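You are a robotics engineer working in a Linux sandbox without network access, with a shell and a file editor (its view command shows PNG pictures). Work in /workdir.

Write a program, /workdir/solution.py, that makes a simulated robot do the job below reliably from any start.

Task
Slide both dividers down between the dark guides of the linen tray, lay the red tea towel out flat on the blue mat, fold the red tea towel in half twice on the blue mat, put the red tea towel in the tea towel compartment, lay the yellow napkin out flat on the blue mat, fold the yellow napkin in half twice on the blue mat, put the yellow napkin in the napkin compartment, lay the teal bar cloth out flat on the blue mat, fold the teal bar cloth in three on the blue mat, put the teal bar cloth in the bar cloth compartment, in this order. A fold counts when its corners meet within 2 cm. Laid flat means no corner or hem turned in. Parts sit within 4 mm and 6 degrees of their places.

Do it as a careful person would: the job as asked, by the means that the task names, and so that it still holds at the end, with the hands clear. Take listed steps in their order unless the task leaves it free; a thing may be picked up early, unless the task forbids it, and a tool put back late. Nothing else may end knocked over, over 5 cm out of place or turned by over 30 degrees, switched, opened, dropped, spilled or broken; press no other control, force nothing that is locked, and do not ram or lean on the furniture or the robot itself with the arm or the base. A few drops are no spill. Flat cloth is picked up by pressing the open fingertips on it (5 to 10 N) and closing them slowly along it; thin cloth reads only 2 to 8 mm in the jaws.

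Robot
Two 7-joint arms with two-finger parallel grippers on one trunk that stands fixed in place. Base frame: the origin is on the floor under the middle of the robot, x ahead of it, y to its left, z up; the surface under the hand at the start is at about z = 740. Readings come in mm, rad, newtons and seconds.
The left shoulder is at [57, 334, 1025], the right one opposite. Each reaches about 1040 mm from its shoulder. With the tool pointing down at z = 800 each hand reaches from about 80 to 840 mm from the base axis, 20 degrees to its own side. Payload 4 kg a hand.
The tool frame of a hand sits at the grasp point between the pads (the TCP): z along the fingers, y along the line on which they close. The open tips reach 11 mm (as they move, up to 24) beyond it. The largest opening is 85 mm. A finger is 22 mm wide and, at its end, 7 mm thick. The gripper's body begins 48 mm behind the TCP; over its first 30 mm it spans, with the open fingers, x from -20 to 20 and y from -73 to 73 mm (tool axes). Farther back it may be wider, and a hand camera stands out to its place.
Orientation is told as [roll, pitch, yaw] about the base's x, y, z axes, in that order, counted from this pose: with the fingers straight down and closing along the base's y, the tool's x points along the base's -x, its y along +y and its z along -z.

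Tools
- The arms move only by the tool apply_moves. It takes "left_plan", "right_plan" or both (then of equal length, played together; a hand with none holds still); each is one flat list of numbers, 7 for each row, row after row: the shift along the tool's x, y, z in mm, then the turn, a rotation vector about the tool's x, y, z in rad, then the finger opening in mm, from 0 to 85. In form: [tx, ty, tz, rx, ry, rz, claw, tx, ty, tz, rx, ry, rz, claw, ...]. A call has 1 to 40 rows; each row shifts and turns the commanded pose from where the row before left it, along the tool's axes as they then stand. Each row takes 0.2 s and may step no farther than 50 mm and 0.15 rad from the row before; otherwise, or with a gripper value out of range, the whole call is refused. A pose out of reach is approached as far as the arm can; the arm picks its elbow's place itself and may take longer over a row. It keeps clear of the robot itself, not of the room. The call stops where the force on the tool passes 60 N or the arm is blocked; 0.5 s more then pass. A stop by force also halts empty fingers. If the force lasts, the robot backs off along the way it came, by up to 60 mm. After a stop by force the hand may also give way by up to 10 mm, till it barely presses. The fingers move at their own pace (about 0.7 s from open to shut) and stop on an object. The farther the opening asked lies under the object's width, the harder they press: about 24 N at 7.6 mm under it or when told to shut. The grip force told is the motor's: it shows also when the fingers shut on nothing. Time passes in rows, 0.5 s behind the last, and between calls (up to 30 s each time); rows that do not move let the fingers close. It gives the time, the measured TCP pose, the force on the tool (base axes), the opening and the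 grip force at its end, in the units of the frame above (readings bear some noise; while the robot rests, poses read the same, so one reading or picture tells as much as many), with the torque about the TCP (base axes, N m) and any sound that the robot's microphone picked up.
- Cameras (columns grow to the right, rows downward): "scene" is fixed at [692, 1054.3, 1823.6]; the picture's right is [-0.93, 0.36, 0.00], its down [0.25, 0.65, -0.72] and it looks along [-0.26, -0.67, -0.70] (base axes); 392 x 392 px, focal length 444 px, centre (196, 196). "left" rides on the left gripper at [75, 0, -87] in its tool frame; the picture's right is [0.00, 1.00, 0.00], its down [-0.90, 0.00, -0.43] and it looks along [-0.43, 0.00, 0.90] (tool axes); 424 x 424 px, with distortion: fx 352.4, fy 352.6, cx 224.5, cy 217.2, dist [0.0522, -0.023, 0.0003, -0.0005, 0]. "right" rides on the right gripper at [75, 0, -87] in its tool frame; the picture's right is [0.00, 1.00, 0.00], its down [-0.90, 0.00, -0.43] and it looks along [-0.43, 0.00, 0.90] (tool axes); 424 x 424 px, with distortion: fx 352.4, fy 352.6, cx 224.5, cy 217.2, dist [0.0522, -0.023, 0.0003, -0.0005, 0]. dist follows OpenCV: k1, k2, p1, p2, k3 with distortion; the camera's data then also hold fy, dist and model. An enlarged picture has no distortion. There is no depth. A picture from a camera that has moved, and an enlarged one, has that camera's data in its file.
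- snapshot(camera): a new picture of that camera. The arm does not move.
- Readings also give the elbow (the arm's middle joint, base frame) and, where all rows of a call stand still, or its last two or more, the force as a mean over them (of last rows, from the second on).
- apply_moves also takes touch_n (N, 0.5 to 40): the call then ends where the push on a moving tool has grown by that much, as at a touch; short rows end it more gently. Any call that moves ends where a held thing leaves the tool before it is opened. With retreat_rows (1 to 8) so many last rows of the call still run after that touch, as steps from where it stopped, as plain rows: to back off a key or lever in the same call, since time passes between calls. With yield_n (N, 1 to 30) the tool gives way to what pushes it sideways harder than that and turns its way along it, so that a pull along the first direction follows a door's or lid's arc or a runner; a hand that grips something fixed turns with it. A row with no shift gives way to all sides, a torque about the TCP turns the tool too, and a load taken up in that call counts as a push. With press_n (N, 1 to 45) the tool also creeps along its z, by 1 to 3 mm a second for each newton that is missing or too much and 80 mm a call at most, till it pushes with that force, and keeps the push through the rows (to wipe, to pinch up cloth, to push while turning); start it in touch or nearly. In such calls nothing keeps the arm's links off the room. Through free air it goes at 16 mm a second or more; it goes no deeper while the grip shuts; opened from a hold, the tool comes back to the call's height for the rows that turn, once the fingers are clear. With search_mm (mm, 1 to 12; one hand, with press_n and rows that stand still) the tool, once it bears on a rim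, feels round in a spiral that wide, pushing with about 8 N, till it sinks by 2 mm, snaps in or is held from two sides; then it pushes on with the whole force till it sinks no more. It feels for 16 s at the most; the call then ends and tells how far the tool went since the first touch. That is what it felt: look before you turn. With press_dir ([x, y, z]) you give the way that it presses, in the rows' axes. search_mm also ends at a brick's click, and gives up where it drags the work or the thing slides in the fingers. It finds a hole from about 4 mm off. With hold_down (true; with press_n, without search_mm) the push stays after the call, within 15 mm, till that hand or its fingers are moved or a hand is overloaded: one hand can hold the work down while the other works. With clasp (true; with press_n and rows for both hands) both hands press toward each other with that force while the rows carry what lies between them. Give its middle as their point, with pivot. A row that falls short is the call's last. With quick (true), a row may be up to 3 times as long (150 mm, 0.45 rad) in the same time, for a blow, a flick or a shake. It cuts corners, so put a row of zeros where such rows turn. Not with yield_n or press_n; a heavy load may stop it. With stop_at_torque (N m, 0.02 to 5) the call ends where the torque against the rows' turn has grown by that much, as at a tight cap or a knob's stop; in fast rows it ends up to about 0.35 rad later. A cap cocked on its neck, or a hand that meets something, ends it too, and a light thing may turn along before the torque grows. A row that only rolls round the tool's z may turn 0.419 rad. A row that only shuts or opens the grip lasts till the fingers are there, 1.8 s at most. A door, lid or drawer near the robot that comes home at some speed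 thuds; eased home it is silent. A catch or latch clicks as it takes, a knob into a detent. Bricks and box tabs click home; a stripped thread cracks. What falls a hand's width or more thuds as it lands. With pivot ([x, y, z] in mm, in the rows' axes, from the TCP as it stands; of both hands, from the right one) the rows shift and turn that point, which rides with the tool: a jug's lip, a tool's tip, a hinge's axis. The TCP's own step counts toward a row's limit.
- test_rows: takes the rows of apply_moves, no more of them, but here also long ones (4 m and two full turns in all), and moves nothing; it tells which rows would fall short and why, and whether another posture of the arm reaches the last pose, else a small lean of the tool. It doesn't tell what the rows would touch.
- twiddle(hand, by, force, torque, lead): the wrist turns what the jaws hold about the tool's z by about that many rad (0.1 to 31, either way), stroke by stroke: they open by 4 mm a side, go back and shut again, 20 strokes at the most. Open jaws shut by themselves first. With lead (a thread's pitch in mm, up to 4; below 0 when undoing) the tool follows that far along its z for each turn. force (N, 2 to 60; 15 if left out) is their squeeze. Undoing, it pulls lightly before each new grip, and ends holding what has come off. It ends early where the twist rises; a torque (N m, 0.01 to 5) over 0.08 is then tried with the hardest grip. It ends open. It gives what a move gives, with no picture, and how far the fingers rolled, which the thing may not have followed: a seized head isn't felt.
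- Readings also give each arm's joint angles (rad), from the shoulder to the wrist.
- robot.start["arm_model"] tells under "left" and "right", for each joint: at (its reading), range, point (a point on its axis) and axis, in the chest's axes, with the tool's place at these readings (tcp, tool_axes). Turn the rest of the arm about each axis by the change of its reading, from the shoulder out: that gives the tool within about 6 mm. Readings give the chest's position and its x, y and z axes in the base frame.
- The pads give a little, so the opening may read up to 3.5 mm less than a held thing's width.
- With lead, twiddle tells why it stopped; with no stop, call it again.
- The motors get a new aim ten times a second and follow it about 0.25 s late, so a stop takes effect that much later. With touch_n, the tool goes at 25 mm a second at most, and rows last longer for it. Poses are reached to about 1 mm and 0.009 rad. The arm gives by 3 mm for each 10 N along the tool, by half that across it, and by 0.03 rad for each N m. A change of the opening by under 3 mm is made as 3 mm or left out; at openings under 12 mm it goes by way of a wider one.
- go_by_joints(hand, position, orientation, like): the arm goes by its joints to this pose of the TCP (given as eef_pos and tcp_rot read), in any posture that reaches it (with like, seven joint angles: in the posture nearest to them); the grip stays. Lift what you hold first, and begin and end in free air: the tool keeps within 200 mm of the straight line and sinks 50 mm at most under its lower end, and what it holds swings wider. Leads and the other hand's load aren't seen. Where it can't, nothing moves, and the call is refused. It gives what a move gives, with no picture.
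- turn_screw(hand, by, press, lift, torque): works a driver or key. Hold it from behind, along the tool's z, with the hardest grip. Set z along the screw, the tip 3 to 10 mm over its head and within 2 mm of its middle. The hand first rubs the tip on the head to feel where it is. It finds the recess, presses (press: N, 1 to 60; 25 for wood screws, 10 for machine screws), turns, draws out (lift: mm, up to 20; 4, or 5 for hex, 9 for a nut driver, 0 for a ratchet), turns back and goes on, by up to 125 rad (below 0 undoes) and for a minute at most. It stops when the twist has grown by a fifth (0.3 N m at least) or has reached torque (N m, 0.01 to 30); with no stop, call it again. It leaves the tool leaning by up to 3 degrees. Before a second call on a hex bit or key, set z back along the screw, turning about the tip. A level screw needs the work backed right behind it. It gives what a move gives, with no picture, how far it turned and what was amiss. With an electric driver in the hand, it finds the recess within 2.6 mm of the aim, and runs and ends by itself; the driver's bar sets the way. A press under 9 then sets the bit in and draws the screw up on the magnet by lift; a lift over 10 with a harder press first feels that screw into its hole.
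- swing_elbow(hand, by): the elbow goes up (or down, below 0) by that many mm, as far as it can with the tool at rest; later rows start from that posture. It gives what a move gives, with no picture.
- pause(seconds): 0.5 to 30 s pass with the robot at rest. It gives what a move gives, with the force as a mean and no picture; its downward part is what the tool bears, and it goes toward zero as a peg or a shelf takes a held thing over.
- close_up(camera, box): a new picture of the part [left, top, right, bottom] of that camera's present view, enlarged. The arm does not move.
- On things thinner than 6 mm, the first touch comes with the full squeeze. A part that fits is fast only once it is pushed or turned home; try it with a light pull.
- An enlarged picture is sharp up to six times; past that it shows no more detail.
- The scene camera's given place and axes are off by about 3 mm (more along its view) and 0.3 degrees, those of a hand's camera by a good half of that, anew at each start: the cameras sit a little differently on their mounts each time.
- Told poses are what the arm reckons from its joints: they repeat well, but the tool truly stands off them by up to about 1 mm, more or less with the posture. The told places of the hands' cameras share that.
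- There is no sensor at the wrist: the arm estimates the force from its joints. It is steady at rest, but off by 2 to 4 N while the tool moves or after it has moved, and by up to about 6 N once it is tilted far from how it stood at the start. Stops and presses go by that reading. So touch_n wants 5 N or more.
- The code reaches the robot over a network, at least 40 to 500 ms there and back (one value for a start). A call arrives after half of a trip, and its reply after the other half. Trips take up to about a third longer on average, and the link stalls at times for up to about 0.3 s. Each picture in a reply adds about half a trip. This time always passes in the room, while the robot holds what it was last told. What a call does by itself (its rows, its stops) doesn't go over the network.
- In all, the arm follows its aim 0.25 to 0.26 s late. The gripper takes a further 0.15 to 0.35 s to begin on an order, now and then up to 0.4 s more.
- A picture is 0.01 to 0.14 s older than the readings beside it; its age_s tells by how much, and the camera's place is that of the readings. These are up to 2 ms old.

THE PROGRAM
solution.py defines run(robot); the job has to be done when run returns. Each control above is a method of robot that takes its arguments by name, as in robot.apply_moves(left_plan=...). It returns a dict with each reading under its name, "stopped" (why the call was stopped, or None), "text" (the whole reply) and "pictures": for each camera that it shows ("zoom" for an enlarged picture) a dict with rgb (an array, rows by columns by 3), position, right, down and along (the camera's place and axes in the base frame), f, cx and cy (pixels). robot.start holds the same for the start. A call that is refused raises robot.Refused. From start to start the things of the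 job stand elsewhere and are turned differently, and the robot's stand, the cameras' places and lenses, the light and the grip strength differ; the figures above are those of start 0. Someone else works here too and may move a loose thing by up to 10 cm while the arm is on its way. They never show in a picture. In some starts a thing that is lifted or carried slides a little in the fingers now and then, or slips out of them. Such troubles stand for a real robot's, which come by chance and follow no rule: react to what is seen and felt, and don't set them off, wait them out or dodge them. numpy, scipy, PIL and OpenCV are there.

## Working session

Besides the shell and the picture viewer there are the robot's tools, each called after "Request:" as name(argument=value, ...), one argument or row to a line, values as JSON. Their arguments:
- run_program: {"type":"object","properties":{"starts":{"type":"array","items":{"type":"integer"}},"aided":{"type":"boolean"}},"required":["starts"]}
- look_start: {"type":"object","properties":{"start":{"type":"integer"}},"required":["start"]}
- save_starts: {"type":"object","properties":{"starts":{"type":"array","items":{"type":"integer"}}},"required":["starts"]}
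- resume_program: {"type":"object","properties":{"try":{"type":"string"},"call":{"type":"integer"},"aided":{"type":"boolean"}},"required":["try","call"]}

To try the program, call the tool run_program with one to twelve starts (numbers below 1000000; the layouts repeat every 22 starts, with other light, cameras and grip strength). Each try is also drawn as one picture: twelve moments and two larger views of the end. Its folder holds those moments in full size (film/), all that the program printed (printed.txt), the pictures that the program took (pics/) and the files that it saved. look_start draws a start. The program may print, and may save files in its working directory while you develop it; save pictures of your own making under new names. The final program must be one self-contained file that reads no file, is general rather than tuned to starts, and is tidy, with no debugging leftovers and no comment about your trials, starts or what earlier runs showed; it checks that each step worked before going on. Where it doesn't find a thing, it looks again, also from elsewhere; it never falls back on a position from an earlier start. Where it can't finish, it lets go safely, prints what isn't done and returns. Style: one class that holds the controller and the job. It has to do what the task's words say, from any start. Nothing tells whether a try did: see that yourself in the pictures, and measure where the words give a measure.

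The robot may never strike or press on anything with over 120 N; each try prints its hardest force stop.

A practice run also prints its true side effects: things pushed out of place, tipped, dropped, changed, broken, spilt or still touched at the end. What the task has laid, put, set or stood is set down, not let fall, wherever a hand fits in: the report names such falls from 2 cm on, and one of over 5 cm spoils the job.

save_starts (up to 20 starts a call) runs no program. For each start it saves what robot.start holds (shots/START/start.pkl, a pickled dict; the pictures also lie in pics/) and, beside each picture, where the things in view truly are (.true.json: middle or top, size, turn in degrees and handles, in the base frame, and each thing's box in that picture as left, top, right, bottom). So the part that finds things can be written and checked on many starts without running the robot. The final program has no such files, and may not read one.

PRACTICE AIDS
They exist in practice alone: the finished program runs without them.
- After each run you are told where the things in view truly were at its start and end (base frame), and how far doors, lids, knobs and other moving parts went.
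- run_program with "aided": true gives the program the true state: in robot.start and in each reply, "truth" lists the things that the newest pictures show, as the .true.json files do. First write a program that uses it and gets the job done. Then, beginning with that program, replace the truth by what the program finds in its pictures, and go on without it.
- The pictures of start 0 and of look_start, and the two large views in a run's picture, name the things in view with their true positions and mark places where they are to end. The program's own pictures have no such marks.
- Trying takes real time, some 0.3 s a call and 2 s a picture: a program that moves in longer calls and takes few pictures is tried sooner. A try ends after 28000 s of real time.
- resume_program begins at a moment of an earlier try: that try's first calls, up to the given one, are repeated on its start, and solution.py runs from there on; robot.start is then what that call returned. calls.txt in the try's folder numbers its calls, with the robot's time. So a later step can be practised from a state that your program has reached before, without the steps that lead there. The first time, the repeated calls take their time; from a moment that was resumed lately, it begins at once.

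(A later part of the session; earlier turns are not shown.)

Request:
run_program(
  starts=[168,169,170,171,172,173,174,175,182,186,189,177],
  aided=true,
)

```text
start 168: the program ran to its end; ended at 1525 s after 776 calls; force stops 0; side effects: none; picture: runs/078_start168/film.png
truly, at the start (base frame, mm): bamboo divider middle [681.0, -199.0, 766.0], turned -93.0 degrees; bamboo divider middle [731.0, -201.0, 766.0], turned -93.0 degrees; red tea towel middle [643.0, 359.0, 756.0], its own corners [[734.0, 388.0, 741.0], [762.0, 333.0, 741.0], [679.0, 256.0, 742.0], [550.0, 441.0, 747.0]], 23% lying open; blue mat top [440.0, -90.0, 742.0], turned -90.0 degrees; tea towel compartment top [676.0, -510.0, 748.0], turned -90.0 degrees; yellow napkin middle [377.0, 307.0, 758.0], its own corners [[349.0, 382.0, 741.0], [338.0, 268.0, 742.0], [379.0, 202.0, 744.0], [432.0, 407.0, 741.0]], 30% lying open; napkin compartment top [495.0, -510.0, 748.0], turned -90.0 degrees; teal bar cloth middle [701.0, 59.0, 761.0], its own corners [[765.0, 56.0, 744.0], [689.0, 7.0, 742.0], [766.0, 48.0, 769.0], [669.0, 173.0, 743.0]], 27% lying open; bar cloth compartment top [344.0, -510.0, 748.0], turned -90.0 degrees; divider rest middle [706.0, -200.0, 750.0], turned -93.0 degrees; bamboo linen tray middle [525.0, -510.0, 764.0], turned -90.0 degrees
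truly, at the end (base frame, mm): bamboo divider middle [404.0, -514.0, 768.0], turned 90.0 degrees; bamboo divider middle [586.0, -511.0, 768.0], turned -90.0 degrees; red tea towel middle [439.0, -112.0, 764.0], its own corners [[431.0, -184.0, 766.0], [453.0, -159.0, 759.0], [468.0, -48.0, 743.0], [472.0, -138.0, 747.0]], 13% lying open; blue mat top [440.0, -90.0, 742.0], turned -90.0 degrees; tea towel compartment top [676.0, -511.0, 748.0], turned -90.0 degrees; yellow napkin middle [494.0, -464.0, 752.0], its own corners [[433.0, -524.0, 752.0], [433.0, -523.0, 749.0], [430.0, -534.0, 749.0], [424.0, -525.0, 752.0]], 26% lying open; napkin compartment top [495.0, -512.0, 748.0], turned -90.0 degrees; teal bar cloth middle [347.0, -518.0, 761.0], its own corners [[304.0, -635.0, 751.0], [399.0, -636.0, 751.0], [398.0, -401.0, 754.0], [299.0, -404.0, 758.0]], 39% lying open; bar cloth compartment top [344.0, -513.0, 748.0], turned -90.0 degrees; bamboo linen tray middle [525.0, -512.0, 764.0], turned -90.0 degrees

start 169: the program ran to its end; ended at 1484 s after 695 calls; force stops 0; side effects: none; picture: runs/078_start169/film.png
truly, at the start (base frame, mm): bamboo divider middle [698.0, -191.0, 766.0], turned -88.0 degrees; bamboo divider middle [747.0, -189.0, 766.0], turned -88.0 degrees; red tea towel middle [637.0, 341.0, 761.0], its own corners [[712.0, 396.0, 741.0], [750.0, 344.0, 747.0], [682.0, 291.0, 741.0], [546.0, 403.0, 741.0]], 23% lying open; blue mat top [440.0, -90.0, 742.0], turned -90.0 degrees; tea towel compartment top [676.0, -510.0, 748.0], turned -90.0 degrees; yellow napkin middle [354.0, 324.0, 756.0], its own corners [[332.0, 409.0, 741.0], [308.0, 276.0, 742.0], [391.0, 210.0, 754.0], [386.0, 435.0, 741.0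]], 33% lying open; napkin compartment top [495.0, -510.0, 748.0], turned -90.0 degrees; teal bar cloth middle [756.0, 67.0, 762.0], its own corners [[819.0, 45.0, 750.0], [727.0, -13.0, 744.0], [799.0, 44.0, 774.0], [734.0, 185.0, 743.0]], 25% lying open; bar cloth compartment top [344.0, -510.0, 748.0], turned -90.0 degrees; bamboo linen tray middle [525.0, -510.0, 764.0], turned -90.0 degrees
truly, at the end (base frame, mm): bamboo divider middle [585.0, -513.0, 768.0], turned -90.0 degrees; bamboo divider middle [404.0, -512.0, 768.0], turned -90.0 degrees; red tea towel middle [417.0, -103.0, 758.0], its own corners [[366.0, -142.0, 743.0], [434.0, -52.0, 743.0], [450.0, -129.0, 743.0], [451.0, -167.0, 763.0]], 21% lying open; blue mat top [440.0, -90.0, 742.0], turned -90.0 degrees; tea towel compartment top [676.0, -511.0, 748.0], turned -90.0 degrees; yellow napkin middle [354.0, 324.0, 755.0], its own corners [[332.0, 409.0, 741.0], [308.0, 276.0, 742.0], [391.0, 210.0, 754.0], [386.0, 435.0, 741.0]], 33% lying open; napkin compartment top [495.0, -511.0, 748.0], turned -90.0 degrees; teal bar cloth middle [756.0, 67.0, 762.0], its own corners [[819.0, 45.0, 750.0], [727.0, -13.0, 744.0], [799.0, 44.0, 774.0], [734.0, 185.0, 743.0]], 25% lying open; bar cloth compartment top [344.0, -510.0, 748.0], turned -90.0 degrees; bamboo linen tray middle [525.0, -511.0, 764.0], turned -90.0 degrees

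start 170: the program ran to its end; ended at 1431 s after 689 calls; force stops 0; side effects: none; picture: runs/078_start170/film.png
truly, at the start (base frame, mm): bamboo divider middle [720.0, -78.0, 766.0], turned -80.0 degrees; bamboo divider middle [769.0, -69.0, 766.0], turned -80.0 degrees; red tea towel middle [630.0, 439.0, 759.0], its own corners [[723.0, 472.0, 741.0], [761.0, 417.0, 748.0], [679.0, 350.0, 741.0], [534.0, 508.0, 741.0]], 24% lying open; blue mat top [440.0, 10.0, 742.0], turned -90.0 degrees; tea towel compartment top [676.0, -410.0, 748.0], turned -90.0 degrees; yellow napkin middle [354.0, 381.0, 757.0], its own corners [[361.0, 462.0, 741.0], [305.0, 335.0, 741.0], [363.0, 280.0, 774.0], [408.0, 455.0, 741.0]], 27% lying open; napkin compartment top [495.0, -410.0, 748.0], turned -90.0 degrees; teal bar cloth middle [737.0, 159.0, 763.0], its own corners [[810.0, 166.0, 743.0], [731.0, 94.0, 745.0], [802.0, 140.0, 779.0], [681.0, 274.0, 743.0]], 27% lying open; bar cloth compartment top [344.0, -410.0, 748.0], turned -90.0 degrees; bamboo linen tray middle [525.0, -410.0, 764.0], turned -90.0 degrees
truly, at the end (base frame, mm): bamboo divider middle [585.0, -408.0, 768.0], turned -90.0 degrees; bamboo divider middle [404.0, -408.0, 768.0], turned -90.0 degrees; red tea towel middle [458.0, 68.0, 761.0], its own corners [[452.0, 131.0, 743.0], [454.0, 136.0, 744.0], [498.0, 77.0, 743.0], [488.0, 109.0, 743.0]], 13% lying open; blue mat top [440.0, 10.0, 742.0], turned -90.0 degrees; tea towel compartment top [676.0, -410.0, 748.0], turned -90.0 degrees; yellow napkin middle [497.0, -349.0, 755.0], its own corners [[428.0, -415.0, 749.0], [429.0, -392.0, 752.0], [425.0, -403.0, 750.0], [427.0, -413.0, 751.0]], 24% lying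 open; napkin compartment top [495.0, -410.0, 748.0], turned -90.0 degrees; teal bar cloth middle [340.0, -411.0, 764.0], its own corners [[360.0, -290.0, 751.0], [373.0, -527.0, 751.0], [315.0, -531.0, 772.0], [309.0, -291.0, 782.0]], 30% lying open; bar cloth compartment top [344.0, -410.0, 748.0], turned -90.0 degrees; bamboo linen tray middle [525.0, -410.0, 764.0], turned -90.0 degrees

start 171: the program ran to its end; ended at 1316 s after 637 calls; force stops 0; side effects: none; picture: runs/078_start171/film.png
truly, at the start (base frame, mm): bamboo divider middle [713.0, -191.0, 766.0], turned -100.0 degrees; bamboo divider middle [762.0, -200.0, 766.0], turned -100.0 degrees; red tea towel middle [695.0, 307.0, 759.0], its own corners [[778.0, 350.0, 741.0], [807.0, 301.0, 741.0], [755.0, 241.0, 741.0], [577.0, 350.0, 741.0]], 22% lying open; blue mat top [440.0, -90.0, 742.0], turned -90.0 degrees; tea towel compartment top [676.0, -510.0, 748.0], turned -90.0 degrees; yellow napkin middle [428.0, 329.0, 755.0], its own corners [[377.0, 406.0, 741.0], [394.0, 280.0, 742.0], [504.0, 213.0, 742.0], [450.0, 450.0, 742.0]], 37% lying open; napkin compartment top [495.0, -510.0, 748.0], turned -90.0 degrees; teal bar cloth middle [732.0, 77.0, 763.0], its own corners [[790.0, 98.0, 743.0], [723.0, 20.0, 743.0], [797.0, 73.0, 754.0], [692.0, 189.0, 746.0]], 26% lying open; bar cloth compartment top [344.0, -510.0, 748.0], turned -90.0 degrees; bamboo linen tray middle [525.0, -510.0, 764.0], turned -90.0 degrees; divider rest middle [737.0, -195.0, 750.0], turned -100.0 degrees
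truly, at the end (base frame, mm): bamboo divider middle [585.0, -511.0, 768.0], turned -90.0 degrees; bamboo divider middle [404.0, -508.0, 768.0], turned -90.0 degrees; red tea towel middle [675.0, -501.0, 752.0], its own corners [[611.0, -602.0, 753.0], [614.0, -606.0, 752.0], [614.0, -607.0, 750.0], [614.0, -596.0, 749.0]], 26% lying open; blue mat top [440.0, -90.0, 742.0], turned -90.0 degrees; tea towel compartment top [676.0, -510.0, 748.0], turned -90.0 degrees; yellow napkin middle [493.0, -448.0, 753.0], its own corners [[421.0, -507.0, 749.0], [415.0, -499.0, 749.0], [417.0, -508.0, 751.0], [430.0, -496.0, 753.0]], 26% lying open; napkin compartment top [495.0, -510.0, 748.0], turned -90.0 degrees; teal bar cloth middle [342.0, -518.0, 760.0], its own corners [[309.0, -636.0, 760.0], [377.0, -638.0, 751.0], [381.0, -399.0, 751.0], [304.0, -403.0, 772.0]], 33% lying open; bar cloth compartment top [344.0, -510.0, 748.0], turned -90.0 degrees; bamboo linen tray middle [525.0, -510.0, 764.0], turned -90.0 degrees

start 172: the program ran to its end; ended at 1582 s after 637 calls; force stops 0; side effects: none; picture: runs/078_start172/film.png
truly, at the start (base frame, mm): bamboo divider middle [705.0, -185.0, 766.0], turned -90.0 degrees; bamboo divider middle [755.0, -185.0, 766.0], turned -90.0 degrees; red tea towel middle [630.0, 338.0, 757.0], its own corners [[714.0, 386.0, 741.0], [754.0, 340.0, 743.0], [683.0, 256.0, 741.0], [502.0, 357.0, 741.0]], 24% lying open; blue mat top [440.0, -90.0, 742.0], turned -90.0 degrees; tea towel compartment top [676.0, -510.0, 748.0], turned -90.0 degrees; yellow napkin middle [364.0, 275.0, 755.0], its own corners [[353.0, 360.0, 741.0], [323.0, 238.0, 741.0], [379.0, 218.0, 765.0], [417.0, 378.0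, 741.0]], 29% lying open; napkin compartment top [495.0, -510.0, 748.0], turned -90.0 degrees; teal bar cloth middle [752.0, 65.0, 763.0], its own corners [[815.0, 58.0, 744.0], [722.0, 11.0, 745.0], [813.0, 47.0, 749.0], [723.0, 176.0, 745.0]], 27% lying open; bar cloth compartment top [344.0, -510.0, 748.0], turned -90.0 degrees; divider rest middle [730.0, -185.0, 750.0], turned -90.0 degrees; bamboo linen tray middle [525.0, -510.0, 764.0], turned -90.0 degrees
truly, at the end (base frame, mm): bamboo divider middle [587.0, -511.0, 768.0], turned -90.0 degrees; bamboo divider middle [406.0, -507.0, 768.0], turned -90.0 degrees; red tea towel middle [442.0, -114.0, 759.0], its own corners [[442.0, -157.0, 784.0], [371.0, -73.0, 753.0], [455.0, -48.0, 743.0], [486.0, -131.0, 743.0]], 19% lying open; blue mat top [440.0, -90.0, 742.0], turned -90.0 degrees; tea towel compartment top [677.0, -511.0, 748.0], turned -90.0 degrees; yellow napkin middle [497.0, -463.0, 755.0], its own corners [[443.0, -532.0, 751.0], [440.0, -526.0, 759.0], [443.0, -541.0, 754.0], [441.0, -528.0, 750.0]], 24% lying open; napkin compartment top [496.0, -509.0, 748.0], turned -90.0 degrees; teal bar cloth middle [346.0, -510.0, 762.0], its own corners [[382.0, -397.0, 752.0], [304.0, -399.0, 780.0], [315.0, -633.0, 770.0], [389.0, -627.0, 751.0]], 32% lying open; bar cloth compartment top [345.0, -508.0, 748.0], turned -90.0 degrees; bamboo linen tray middle [526.0, -510.0, 764.0], turned -90.0 degrees

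start 173: the program ran to its end; ended at 1458 s after 630 calls; force stops 0; side effects: none; picture: runs/078_start173/film.png
truly, at the start (base frame, mm): bamboo divider middle [652.0, -52.0, 766.0], turned -97.0 degrees; bamboo divider middle [701.0, -58.0, 766.0], turned -97.0 degrees; red tea towel middle [604.0, 455.0, 758.0], its own corners [[697.0, 488.0, 741.0], [721.0, 436.0, 744.0], [644.0, 396.0, 748.0], [477.0, 509.0, 741.0]], 23% lying open; blue mat top [390.0, 10.0, 742.0], turned -90.0 degrees; yellow napkin middle [326.0, 436.0, 758.0], its own corners [[317.0, 515.0, 741.0], [278.0, 405.0, 742.0], [304.0, 337.0, 742.0], [399.0, 526.0, 742.0]], 30% lying open; napkin compartment top [445.0, -410.0, 748.0], turned -90.0 degrees; teal bar cloth middle [719.0, 178.0, 763.0], its own corners [[791.0, 170.0, 744.0], [694.0, 101.0, 745.0], [762.0, 143.0, 773.0], [674.0, 292.0, 743.0]], 30% lying open; bar cloth compartment top [294.0, -410.0, 748.0], turned -90.0 degrees; divider rest middle [677.0, -55.0, 750.0], turned -97.0 degrees; bamboo linen tray middle [475.0, -410.0, 764.0], turned -90.0 degrees
truly, at the end (base frame, mm): bamboo divider middle [537.0, -412.0, 768.0], turned -90.0 degrees; bamboo divider middle [355.0, -412.0, 768.0], turned -90.0 degrees; red tea towel middle [398.0, 20.0, 758.0], its own corners [[432.0, -11.0, 773.0], [347.0, 133.0, 745.0], [356.0, 80.0, 743.0], [375.0, -26.0, 749.0]], 22% lying open; blue mat top [390.0, 10.0, 742.0], turned -90.0 degrees; tea towel compartment top [626.0, -411.0, 748.0], turned -90.0 degrees; yellow napkin middle [326.0, 436.0, 758.0], its own corners [[317.0, 515.0, 741.0], [278.0, 405.0, 742.0], [304.0, 337.0, 742.0], [399.0, 526.0, 742.0]], 30% lying open; napkin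 compartment top [445.0, -411.0, 748.0], turned -90.0 degrees; teal bar cloth middle [719.0, 178.0, 763.0], its own corners [[791.0, 170.0, 744.0], [694.0, 101.0, 745.0], [762.0, 143.0, 773.0], [674.0, 292.0, 743.0]], 31% lying open; bar cloth compartment top [294.0, -410.0, 748.0], turned -90.0 degrees; bamboo linen tray middle [475.0, -411.0, 764.0], turned -90.0 degrees

start 174: the program ran to its end; ended at 1503 s after 733 calls; force stops 0; side effects: none; picture: runs/078_start174/film.png
truly, at the start (base frame, mm): bamboo divider middle [722.0, -53.0, 766.0], turned -66.0 degrees; bamboo divider middle [768.0, -33.0, 766.0], turned -66.0 degrees; red tea towel middle [632.0, 439.0, 759.0], its own corners [[719.0, 463.0, 741.0], [743.0, 404.0, 741.0], [679.0, 342.0, 741.0], [538.0, 476.0, 763.0]], 23% lying open; blue mat top [440.0, 10.0, 742.0], turned -90.0 degrees; tea towel compartment top [676.0, -410.0, 748.0], turned -90.0 degrees; yellow napkin middle [354.0, 432.0, 756.0], its own corners [[344.0, 520.0, 741.0], [296.0, 396.0, 742.0], [372.0, 316.0, 759.0], [412.0, 474.0, 741.0]], 33% lying open; napkin compartment top [495.0, -410.0, 748.0], turned -90.0 degrees; teal bar cloth middle [711.0, 174.0, 763.0], its own corners [[775.0, 189.0, 743.0], [706.0, 115.0, 743.0], [775.0, 168.0, 782.0], [655.0, 276.0, 743.0]], 26% lying open; bar cloth compartment top [344.0, -410.0, 748.0], turned -90.0 degrees; bamboo linen tray middle [525.0, -410.0, 764.0], turned -90.0 degrees
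truly, at the end (base frame, mm): bamboo divider middle [586.0, -408.0, 768.0], turned -90.0 degrees; bamboo divider middle [404.0, -411.0, 768.0], turned -90.0 degrees; red tea towel middle [632.0, 439.0, 759.0], its own corners [[719.0, 463.0, 741.0], [743.0, 404.0, 741.0], [679.0, 342.0, 741.0], [538.0, 476.0, 763.0]], 23% lying open; blue mat top [440.0, 10.0, 742.0], turned -90.0 degrees; tea towel compartment top [676.0, -410.0, 748.0], turned -90.0 degrees; yellow napkin middle [416.0, 64.0, 744.0], its own corners [[294.0, 195.0, 754.0], [558.0, 183.0, 743.0], [545.0, -75.0, 743.0], [275.0, -66.0, 747.0]], 96% lying open; napkin compartment top [495.0, -410.0, 748.0], turned -90.0 degrees; teal bar cloth middle [711.0, 174.0, 763.0], its own corners [[775.0, 189.0, 743.0], [706.0, 115.0, 743.0], [775.0, 168.0, 782.0], [655.0, 276.0, 743.0]], 26% lying open; bar cloth compartment top [344.0, -410.0, 748.0], turned -90.0 degrees; bamboo linen tray middle [525.0, -410.0, 764.0], turned -90.0 degrees

start 175: the program ran to its end; ended at 1339 s after 660 calls; force stops 0; side effects: none; picture: runs/078_start175/film.png
truly, at the start (base frame, mm): bamboo divider middle [725.0, -66.0, 766.0], turned -110.0 degrees; bamboo divider middle [772.0, -83.0, 766.0], turned -110.0 degrees; red tea towel middle [672.0, 401.0, 759.0], its own corners [[761.0, 451.0, 741.0], [792.0, 396.0, 741.0], [718.0, 306.0, 763.0], [531.0, 425.0, 741.0]], 26% lying open; blue mat top [440.0, 10.0, 742.0], turned -90.0 degrees; tea towel compartment top [676.0, -410.0, 748.0], turned -90.0 degrees; yellow napkin middle [389.0, 370.0, 756.0], its own corners [[362.0, 441.0, 741.0], [320.0, 310.0, 748.0], [397.0, 317.0, 771.0], [429.0, 441.0, 742.0]], 29% lying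 open; napkin compartment top [495.0, -410.0, 748.0], turned -90.0 degrees; teal bar cloth middle [732.0, 177.0, 763.0], its own corners [[790.0, 198.0, 743.0], [723.0, 120.0, 743.0], [797.0, 173.0, 754.0], [692.0, 289.0, 746.0]], 26% lying open; bar cloth compartment top [344.0, -410.0, 748.0], turned -90.0 degrees; bamboo linen tray middle [525.0, -410.0, 764.0], turned -90.0 degrees
truly, at the end (base frame, mm): bamboo divider middle [586.0, -408.0, 768.0], turned -90.0 degrees; bamboo divider middle [405.0, -408.0, 768.0], turned -90.0 degrees; red tea towel middle [431.0, 86.0, 763.0], its own corners [[436.0, 46.0, 785.0], [438.0, 39.0, 747.0], [494.0, 22.0, 753.0], [352.0, 140.0, 748.0]], 16% lying open; blue mat top [440.0, 10.0, 742.0], turned -90.0 degrees; tea towel compartment top [676.0, -409.0, 748.0], turned -90.0 degrees; yellow napkin middle [389.0, 372.0, 755.0], its own corners [[362.0, 441.0, 741.0], [320.0, 310.0, 748.0], [394.0, 325.0, 763.0], [429.0, 441.0, 742.0]], 29% lying open; napkin compartment top [495.0, -409.0, 748.0], turned -90.0 degrees; teal bar cloth middle [732.0, 177.0, 763.0], its own corners [[790.0, 198.0, 743.0], [723.0, 120.0, 743.0], [797.0, 173.0, 754.0], [692.0, 289.0, 746.0]], 26% lying open; bar cloth compartment top [344.0, -409.0, 748.0], turned -90.0 degrees; bamboo linen tray middle [525.0, -409.0, 764.0], turned -90.0 degrees

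start 182: the program ran to its end; ended at 1453 s after 806 calls; force stops 0; side effects: none; picture: runs/078_start182/film.png
truly, at the start (base frame, mm): bamboo divider middle [695.0, 100.0, 766.0], turned -96.0 degrees; bamboo divider middle [745.0, 95.0, 766.0], turned -96.0 degrees; red tea towel middle [673.0, 631.0, 757.0], its own corners [[758.0, 675.0, 741.0], [796.0, 627.0, 741.0], [730.0, 548.0, 741.0], [534.0, 645.0, 741.0]], 26% lying open; blue mat top [440.0, 210.0, 742.0], turned -90.0 degrees; tea towel compartment top [676.0, -210.0, 748.0], turned -90.0 degrees; yellow napkin middle [354.0, 641.0, 756.0], its own corners [[327.0, 733.0, 741.0], [307.0, 609.0, 742.0], [457.0, 544.0, 741.0], [392.0, 754.0, 743.0]], 37% lying open; napkin compartment top [495.0, -210.0, 748.0], turned -90.0 degrees; teal bar cloth middle [753.0, 364.0, 764.0], its own corners [[821.0, 357.0, 744.0], [735.0, 313.0, 745.0], [816.0, 349.0, 772.0], [729.0, 476.0, 743.0]], 26% lying open; bar cloth compartment top [344.0, -210.0, 748.0], turned -90.0 degrees; bamboo linen tray middle [525.0, -210.0, 764.0], turned -90.0 degrees
truly, at the end (base frame, mm): bamboo divider middle [585.0, -208.0, 768.0], turned -90.0 degrees; bamboo divider middle [405.0, -208.0, 768.0], turned -90.0 degrees; red tea towel middle [673.0, 631.0, 757.0], its own corners [[758.0, 675.0, 741.0], [796.0, 627.0, 741.0], [730.0, 548.0, 741.0], [534.0, 645.0, 741.0]], 26% lying open; blue mat top [440.0, 210.0, 742.0], turned -90.0 degrees; tea towel compartment top [676.0, -210.0, 748.0], turned -90.0 degrees; yellow napkin middle [446.0, 191.0, 749.0], its own corners [[393.0, 123.0, 754.0], [396.0, 131.0, 750.0], [373.0, 130.0, 747.0], [391.0, 140.0, 752.0]], 25% lying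 open; napkin compartment top [495.0, -209.0, 748.0], turned -90.0 degrees; teal bar cloth middle [753.0, 364.0, 764.0], its own corners [[821.0, 357.0, 744.0], [735.0, 313.0, 745.0], [816.0, 349.0, 772.0], [729.0, 476.0, 743.0]], 26% lying open; bar cloth compartment top [344.0, -209.0, 748.0], turned -90.0 degrees; bamboo linen tray middle [525.0, -209.0, 764.0], turned -90.0 degrees

start 186: the program ran to its end; ended at 1512 s after 697 calls; force stops 0; side effects: none; picture: runs/078_start186/film.png
truly, at the start (base frame, mm): bamboo divider middle [738.0, -247.0, 766.0], turned -92.0 degrees; bamboo divider middle [788.0, -248.0, 766.0], turned -92.0 degrees; red tea towel middle [638.0, 249.0, 757.0], its own corners [[732.0, 296.0, 741.0], [762.0, 239.0, 745.0], [671.0, 126.0, 741.0], [484.0, 271.0, 745.0]], 26% lying open; blue mat top [490.0, -140.0, 742.0], turned -90.0 degrees; tea towel compartment top [726.0, -560.0, 748.0], turned -90.0 degrees; yellow napkin middle [391.0, 241.0, 755.0], its own corners [[360.0, 334.0, 741.0], [354.0, 203.0, 741.0], [439.0, 118.0, 741.0], [437.0, 353.0, 741.0]], 36% lying open; napkin compartment top [545.0, -560.0, 748.0], turned -90.0 degrees; teal bar cloth middle [782.0, 27.0, 763.0], its own corners [[840.0, 48.0, 743.0], [773.0, -30.0, 743.0], [847.0, 23.0, 754.0], [742.0, 139.0, 746.0]], 26% lying open; bar cloth compartment top [394.0, -560.0, 748.0], turned -90.0 degrees; bamboo linen tray middle [575.0, -560.0, 764.0], turned -90.0 degrees
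truly, at the end (base frame, mm): bamboo divider middle [634.0, -561.0, 768.0], turned -90.0 degrees; bamboo divider middle [453.0, -558.0, 768.0], turned -90.0 degrees; red tea towel middle [485.0, -147.0, 744.0], its own corners [[345.0, 60.0, 744.0], [618.0, 47.0, 750.0], [622.0, -351.0, 755.0], [356.0, -346.0, 743.0]], 94% lying open; blue mat top [490.0, -140.0, 742.0], turned -90.0 degrees; tea towel compartment top [725.0, -560.0, 748.0], turned -90.0 degrees; yellow napkin middle [543.0, -507.0, 752.0], its own corners [[473.0, -567.0, 749.0], [483.0, -563.0, 754.0], [471.0, -570.0, 750.0], [471.0, -565.0, 749.0]], 26% lying open; napkin compartment top [544.0, -560.0, 748.0], turned -90.0 degrees; teal bar cloth middle [391.0, -558.0, 761.0], its own corners [[345.0, -681.0, 764.0], [434.0, -677.0, 751.0], [428.0, -434.0, 751.0], [358.0, -436.0, 769.0]], 36% lying open; bar cloth compartment top [393.0, -560.0, 748.0], turned -90.0 degrees; bamboo linen tray middle [574.0, -560.0, 764.0], turned -90.0 degrees

start 189: the program ran to its end; ended at 1469 s after 611 calls; force stops 0; side effects: none; picture: runs/078_start189/film.png
truly, at the start (base frame, mm): bamboo divider middle [725.0, -169.0, 766.0], turned -80.0 degrees; bamboo divider middle [774.0, -160.0, 766.0], turned -80.0 degrees; red tea towel middle [662.0, 314.0, 758.0], its own corners [[751.0, 335.0, 741.0], [758.0, 264.0, 741.0], [698.0, 207.0, 741.0], [553.0, 363.0, 750.0]], 23% lying open; blue mat top [440.0, -90.0, 742.0], turned -90.0 degrees; tea towel compartment top [676.0, -510.0, 748.0], turned -90.0 degrees; yellow napkin middle [368.0, 321.0, 756.0], its own corners [[320.0, 402.0, 741.0], [333.0, 264.0, 742.0], [401.0, 288.0, 784.0], [410.0, 397.0, 741.0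]], 32% lying open; napkin compartment top [495.0, -510.0, 748.0], turned -90.0 degrees; teal bar cloth middle [751.0, 56.0, 762.0], its own corners [[815.0, 68.0, 744.0], [734.0, -25.0, 747.0], [804.0, 38.0, 770.0], [702.0, 164.0, 743.0]], 26% lying open; bamboo linen tray middle [525.0, -510.0, 764.0], turned -90.0 degrees; divider rest middle [749.0, -164.0, 750.0], turned -80.0 degrees
truly, at the end (base frame, mm): bamboo divider middle [586.0, -512.0, 768.0], turned -90.0 degrees; bamboo divider middle [404.0, -512.0, 768.0], turned -90.0 degrees; red tea towel middle [414.0, -85.0, 744.0], its own corners [[550.0, -285.0, 743.0], [284.0, -288.0, 745.0], [280.0, 127.0, 745.0], [553.0, 114.0, 743.0]], 96% lying open; blue mat top [440.0, -90.0, 742.0], turned -90.0 degrees; tea towel compartment top [676.0, -510.0, 748.0], turned -90.0 degrees; yellow napkin middle [368.0, 321.0, 756.0], its own corners [[320.0, 402.0, 741.0], [333.0, 264.0, 742.0], [401.0, 288.0, 784.0], [410.0, 397.0, 741.0]], 32% lying open; napkin compartment top [495.0, -510.0, 748.0], turned -90.0 degrees; teal bar cloth middle [751.0, 56.0, 762.0], its own corners [[815.0, 68.0, 744.0], [734.0, -25.0, 748.0], [804.0, 38.0, 769.0], [702.0, 164.0, 743.0]], 26% lying open; bar cloth compartment top [344.0, -510.0, 748.0], turned -90.0 degrees; bamboo linen tray middle [525.0, -510.0, 764.0], turned -90.0 degrees

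start 177: the program ran to its end; ended at 1461 s after 551 calls; force stops 0; side effects: none; picture: runs/078_start177/film.png
truly, at the start (base frame, mm): bamboo divider middle [743.0, -114.0, 766.0], turned -101.0 degrees; bamboo divider middle [792.0, -124.0, 766.0], turned -101.0 degrees; red tea towel middle [656.0, 362.0, 758.0], its own corners [[732.0, 419.0, 741.0], [763.0, 350.0, 741.0], [724.0, 280.0, 741.0], [620.0, 453.0, 742.0]], 23% lying open; blue mat top [490.0, -40.0, 742.0], turned -90.0 degrees; tea towel compartment top [726.0, -460.0, 748.0], turned -90.0 degrees; yellow napkin middle [430.0, 330.0, 755.0], its own corners [[402.0, 426.0, 741.0], [385.0, 292.0, 743.0], [434.0, 267.0, 758.0], [477.0, 432.0, 741.0]], 33% lying open; napkin compartment top [545.0, -460.0, 748.0], turned -90.0 degrees; teal bar cloth middle [764.0, 107.0, 762.0], its own corners [[835.0, 109.0, 744.0], [753.0, 18.0, 746.0], [820.0, 66.0, 760.0], [694.0, 223.0, 746.0]], 27% lying open; bar cloth compartment top [394.0, -460.0, 748.0], turned -90.0 degrees; bamboo linen tray middle [575.0, -460.0, 764.0], turned -90.0 degrees
truly, at the end (base frame, mm): bamboo divider middle [636.0, -458.0, 768.0], turned -90.0 degrees; bamboo divider middle [455.0, -458.0, 768.0], turned -90.0 degrees; red tea towel middle [514.0, -45.0, 761.0], its own corners [[443.0, -105.0, 760.0], [505.0, -95.0, 756.0], [475.0, 3.0, 749.0], [465.0, -14.0, 754.0]], 17% lying open; blue mat top [490.0, -40.0, 742.0], turned -90.0 degrees; tea towel compartment top [726.0, -460.0, 748.0], turned -90.0 degrees; yellow napkin middle [430.0, 330.0, 755.0], its own corners [[401.0, 426.0, 741.0], [385.0, 292.0, 743.0], [435.0, 270.0, 752.0], [477.0, 432.0, 741.0]], 33% lying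 open; napkin compartment top [545.0, -460.0, 748.0], turned -90.0 degrees; teal bar cloth middle [764.0, 106.0, 762.0], its own corners [[835.0, 109.0, 744.0], [753.0, 18.0, 746.0], [820.0, 66.0, 760.0], [692.0, 222.0, 747.0]], 27% lying open; bar cloth compartment top [394.0, -460.0, 748.0], turned -90.0 degrees; bamboo linen tray middle [575.0, -460.0, 764.0], turned -90.0 degrees
```

```bash
cd /workdir; dev/sum2.sh 078 169 171 173 175 177 189 | cut -c1-230
```

```text
=== 169

285 red: 
  [154/288] air p[2.90] hangl tip! tr=273 tr LEFT=412 layT 
     [245/541] S0 1.0 [0.54,0.42,0.35,0.33] pairs [275. 275. 277. 277.] spread 502.0 p[2.40,2.90] 
     [257/571] S1 0.51 [17.03,0.49,0.57,13.65][0.84,0.30,0.88] pairs [2. 2. 4. 4.] spread 419.0 p[2.90] held2.4 
     [282/622] S2 0.27 [9.41,0.46,25.43][0.88,0.46,1.05] pairs [2. 2. 4. 4.] spread 9.0 MEET mat est 2.6 spread 9.0 slide 
     [295/648] S2 0.27 [1.11,0.42,1.17] pairs [3. 3. 4. 4.] spread 9.0 MEET mat est 4.0 spread 9.0 p[3.20] held4.5 PUT [0.35, 0.38, -0.96] spread 20.0 PUT [0.00, 0.31, -0.96] spread 20.0 MEET tray est 19.5 spread 20.0 
  [333/726] air p[6.40] hangr giveup 
     [390/831] Snone 0.15 [30.23,2.84,3.33,24.00] pairs [14.  8.  8. 74.] spread 91.0 
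  [390/831] air p[6.40] hangl giveup 
     [451/949] Snone 0.13 [30.95,2.78,3.06,28.89] pairs [13. 12. 12. 52.] spread 78.0 
  [451/949] air p[5.60] hangl giveup 
     [512/1057] Snone 0.16 [30.10,2.09,3.07,26.96] pairs [ 1.  1.  4. 16.] spread 17.0 
  [512/1057] air p[5.60] hangl giveup 
     [565/1169] Snone 0.16 [29.74,2.59,3.54,23.85] pairs [30. 30. 58. 63.] spread 88.0 
  [565/1169] air p[6.10] hangl tip! tr=412 layT 
     [615/1303] Snone 0.96 [0.72,1.00,0.71,1.09] pairs [270. 270. 269. 269.] spread 486.0 
  [615/1303] air p[5.10] hangl tip! tr tr RES time up giveup
=== 171

271 red: 
  [160/275] air p[5.30] hangl tip! tr=273 tr LEFT=412 layT 
     [233/495] S0 0.99 [0.50,0.60,0.61,0.41] pairs [274. 274. 277. 277.] spread 504.0 p[2.40,2.40] 
     [245/521] S1 0.51 [17.47,0.68,0.78,13.97][0.34,0.42,0.63] pairs [ 5.  5. 10. 10.] spread 422.0 p[7.90] held2.4 
     [270/570] S2 0.26 [9.85,0.47,25.97][0.00,0.47,0.82] pairs [ 4.  4.  4. 10.] spread 13.0 MEET mat est 5.3 spread 13.0 slide 
     [283/595] S2 0.26 [0.21,0.33,0.77] pairs [ 4.  4.  4. 10.] spread 14.0 MEET mat est 5.7 spread 14.0 p[6.70] held4.1 PUT [0.05, 0.20, -2.19] spread 11.0 PUT [0.04, 0.19, -2.18] spread 11.0 MEET tray est 5.6 spread 11.0 
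661 yellow: 
  [321/664] air p[1.90] hangl tip! tr=275 layT 
     [375/795] S0 0.98 [0.81,0.81,0.32,0.82] pairs [270. 272. 272. 270.] spread 392.0 p[1.90,1.90] 
     [387/824] S1 0.52 [14.52,0.64,0.89,11.60][0.39,0.48,0.69] pairs [6. 6. 9. 9.] spread 279.0 p[2.40] held1.9 
     [412/868] S2 0.25 [9.89,0.32,16.96][0.08,0.32,0.22] pairs [9. 2. 9. 2.] spread 14.0 MEET mat est 18.1 spread 14.0 p[2.40] held3.1 PUT [0.05, 0.07, -0.37] spread 18.0 PUT [0.42, 0.52, 0.63] spread 18.0 MEET tray est 3.3 spread
933 teal: 
  [452/940] air p[10.30] hangl tip? tip? tip! tr=247 layT 
     [610/1256] S0 1.0 [0.04,0.66,0.55,0.40] pairs [247. 238. 238. 244.] spread 347.0 p[6.70,5.30] 
     [622/1277] S1 0.34 [18.24,0.70,0.99,13.09][1.45,0.56,0.40] pairs [86. 86. 80. 80.] spread 258.0 p[14.40,17.30] PUT [0.39, 0.19, -0.37] spread 248.0 PUT [0.25, 0.35, -1.25] spread 248.0
=== 173

186 red: 
  [112/188] air p[5.90] hangl tip! tr=273 tr LEFT LEFT tr=412 layT 
     [203/487] S0 0.98 [0.35,0.85,0.64,0.38] pairs [274. 274. 269. 269.] spread 495.0 p[2.50,2.50] 
     [215/509] S1 0.51 [17.25,0.47,0.43,13.76][0.58,0.29,0.69] pairs [4. 4. 6. 6.] spread 417.0 p[8.10] held2.5 
     [240/551] Snone 0.27 [9.33,0.68,25.77][1.04,0.68,1.91] pairs [15.  7.  6.  6.] spread 23.0 
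  [240/551] air p[3.10] hangl giveup 
     [297/642] Snone 0.17 [29.78,2.61,4.16,26.14] pairs [43. 43. 11. 11.] spread 105.0 
  [297/642] air p[5.90] hangl giveup 
     [354/736] Snone 0.16 [30.42,2.73,2.68,24.78] pairs [98. 87. 48. 48.] spread 159.0 
  [354/736] air p[6.70] hangl tip! tr LEFT tr=273 tr=412 layT 
     [452/1079] Snone 0.88 [4.35,1.05,1.01,3.25] pairs [211. 211. 255. 255.] spread 465.0 
  [452/1079] air p[2.00] hangl giveup 
     [505/1167] Snone 0.2 [28.35,2.45,2.99,24.93] pairs [55. 81. 23. 23.] spread 117.0 
  [505/1167] air p[2.50] hangl tip! tr=273 tr LEFT tr tip! RES time up giveup
=== 175

136 red: 
  [96/140] air p[2.50] hangl tip! tr=273 tr LEFT=412 layT 
     [179/360] S0 0.99 [0.22,0.56,0.65,0.28] pairs [275. 275. 277. 277.] spread 498.0 p[2.50,2.50] 
     [192/387] S1 0.5 [17.60,0.68,0.62,13.90][0.18,0.42,0.52] pairs [2. 2. 6. 6.] spread 417.0 p[2.50] held2.5 
     [217/430] S2 0.27 [9.62,1.24,25.95][0.45,1.24,1.71] pairs [24. 12.  6.  6.] spread 28.0 MEET mat est 28.5 spread 28.0 
  [220/432] air p[3.60] hangl tip! giveup 
     [313/595] Snone 0.18 [29.58,3.01,4.09,24.74] pairs [11. 11. 21. 21.] spread 86.0 
  [313/595] air p[3.20] hangl tip! MISS tip! tr=273 tr=412 layT 
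     [435/846] S0 1.0 [0.32,0.32,0.39,0.28] pairs [275. 275. 275. 275.] spread 495.0 p[2.20,2.50] 
     [448/872] S1 0.49 [18.38,0.97,0.89,14.65][0.71,0.60,0.38] pairs [8. 8. 9. 9.] spread 418.0 p[2.90] held2.5 
     [473/915] S2 0.26 [10.18,0.33,26.01][0.66,0.33,0.30] pairs [10.  7. 10.  7.] spread 18.0 MEET mat est 14.2 spread 18.0 slide 
     [486/938] S2 0.26 [0.63,0.28,0.37] pairs [10.  7. 11.  7.] spread 18.0 MEET mat est 14.4 spread 18.0 p[5.00] held3.6 PUT [0.18, 0.14, -1.88] spread 25.0 PUT [0.16, 0.30, -1.50] spread 25.0 MEET tray est 21.0 spread 25.0 
  [524/1000] air p[6.10] hangr tip! tr=412 layT 
     [592/1176] Snone 0.64 [13.09,4.10,7.31,12.95] pairs [147. 147. 254. 254.] spread 489.0 
  [592/1176] air p[3.60] hangl tip! tip! tr RES time up giveup
=== 177

146 red: 
  [95/149] air p[3.30] hangl tip! tr tr=273 tr=412 layT 
     [208/499] Snone 0.9 [3.57,3.15,0.61,2.98] pairs [275. 275. 221. 221.] spread 479.0 
  [208/499] air p[2.10] hangl tip! tr=273 tr=412 layT 
     [275/712] S0 1.0 [0.12,0.37,0.38,0.22] pairs [277. 277. 275. 275.] spread 501.0 p[2.40,2.40] 
     [287/738] S1 0.5 [17.75,0.61,0.51,14.03][0.01,0.38,0.36] pairs [6. 6. 2. 2.] spread 418.0 p[9.60] held2.4 
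     [312/782] Snone 0.27 [9.29,1.11,25.78][1.12,1.11,2.18] pairs [ 6.  6. 19.  7.] spread 27.0 
  [312/782] air p[2.10] hangl tip! tr=273 tr=412 layT 
     [397/1008] S0 0.98 [0.65,0.54,0.56,0.81] pairs [276. 276. 266. 266.] spread 492.0 p[2.40,2.40] 
     [410/1036] Snone 0.46 [19.41,1.64,1.02,16.79][1.89,1.02,0.38] pairs [ 6.  6. 14. 14.] spread 416.0 
  [410/1036] air p[9.90] hangl tip! tr=273 tr tr giveup 
     [544/1442] Snone 0.17 [30.08,1.95,2.43,26.89] pairs [63. 63. 20. 20.] spread 112.0 RES time up giveup
=== 189

153 red: 
  [92/156] air p[2.20] hangl tip! tip! tr=273 LEFT OVERFAIL giveup 
     [209/421] Snone 0.28 [25.87,3.46,6.49,22.70] pairs [ 55.  55. 144. 123.] spread 303.0 
  [209/421] air p[4.80] hangl tip! tr=412 layT 
     [274/561] S0 0.97 [0.76,0.54,0.54,0.86] pairs [274. 274. 271. 271.] spread 490.0 p[5.20,3.00] giveup 
     [292/597] Snone 0.96 [1.24,0.86,0.90,1.24][18.89,0.54,16.33] pairs [258. 258. 271. 271.] spread 489.0 
  [292/597] air p[1.90] hangl tip! tr=412 layT 
     [369/778] Snone 0.97 [0.76,0.88,0.76,1.16] pairs [272. 272. 269. 269.] spread 494.0 
  [369/778] air p[1.90] hangl tip! tr=273 tr LEFT LEFT=412 layT 
     [454/1021] Snone 0.94 [1.38,0.99,0.40,1.34] pairs [270. 270. 266. 266.] spread 492.0 
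  [454/1021] air p[1.90] hangl tip! tr=273 tr=412 layT 
     [530/1250] Snone 0.77 [8.12,2.05,1.26,12.29] pairs [271. 271. 105. 105.] spread 494.0 
  [530/1250] air p[1.90] hangl tip! tr=412 layT 
     [604/1452] Snone 0.96 [1.12,1.22,0.71,1.39] pairs [266. 266. 273. 273.] spread 493.0 RES time up giveup
```

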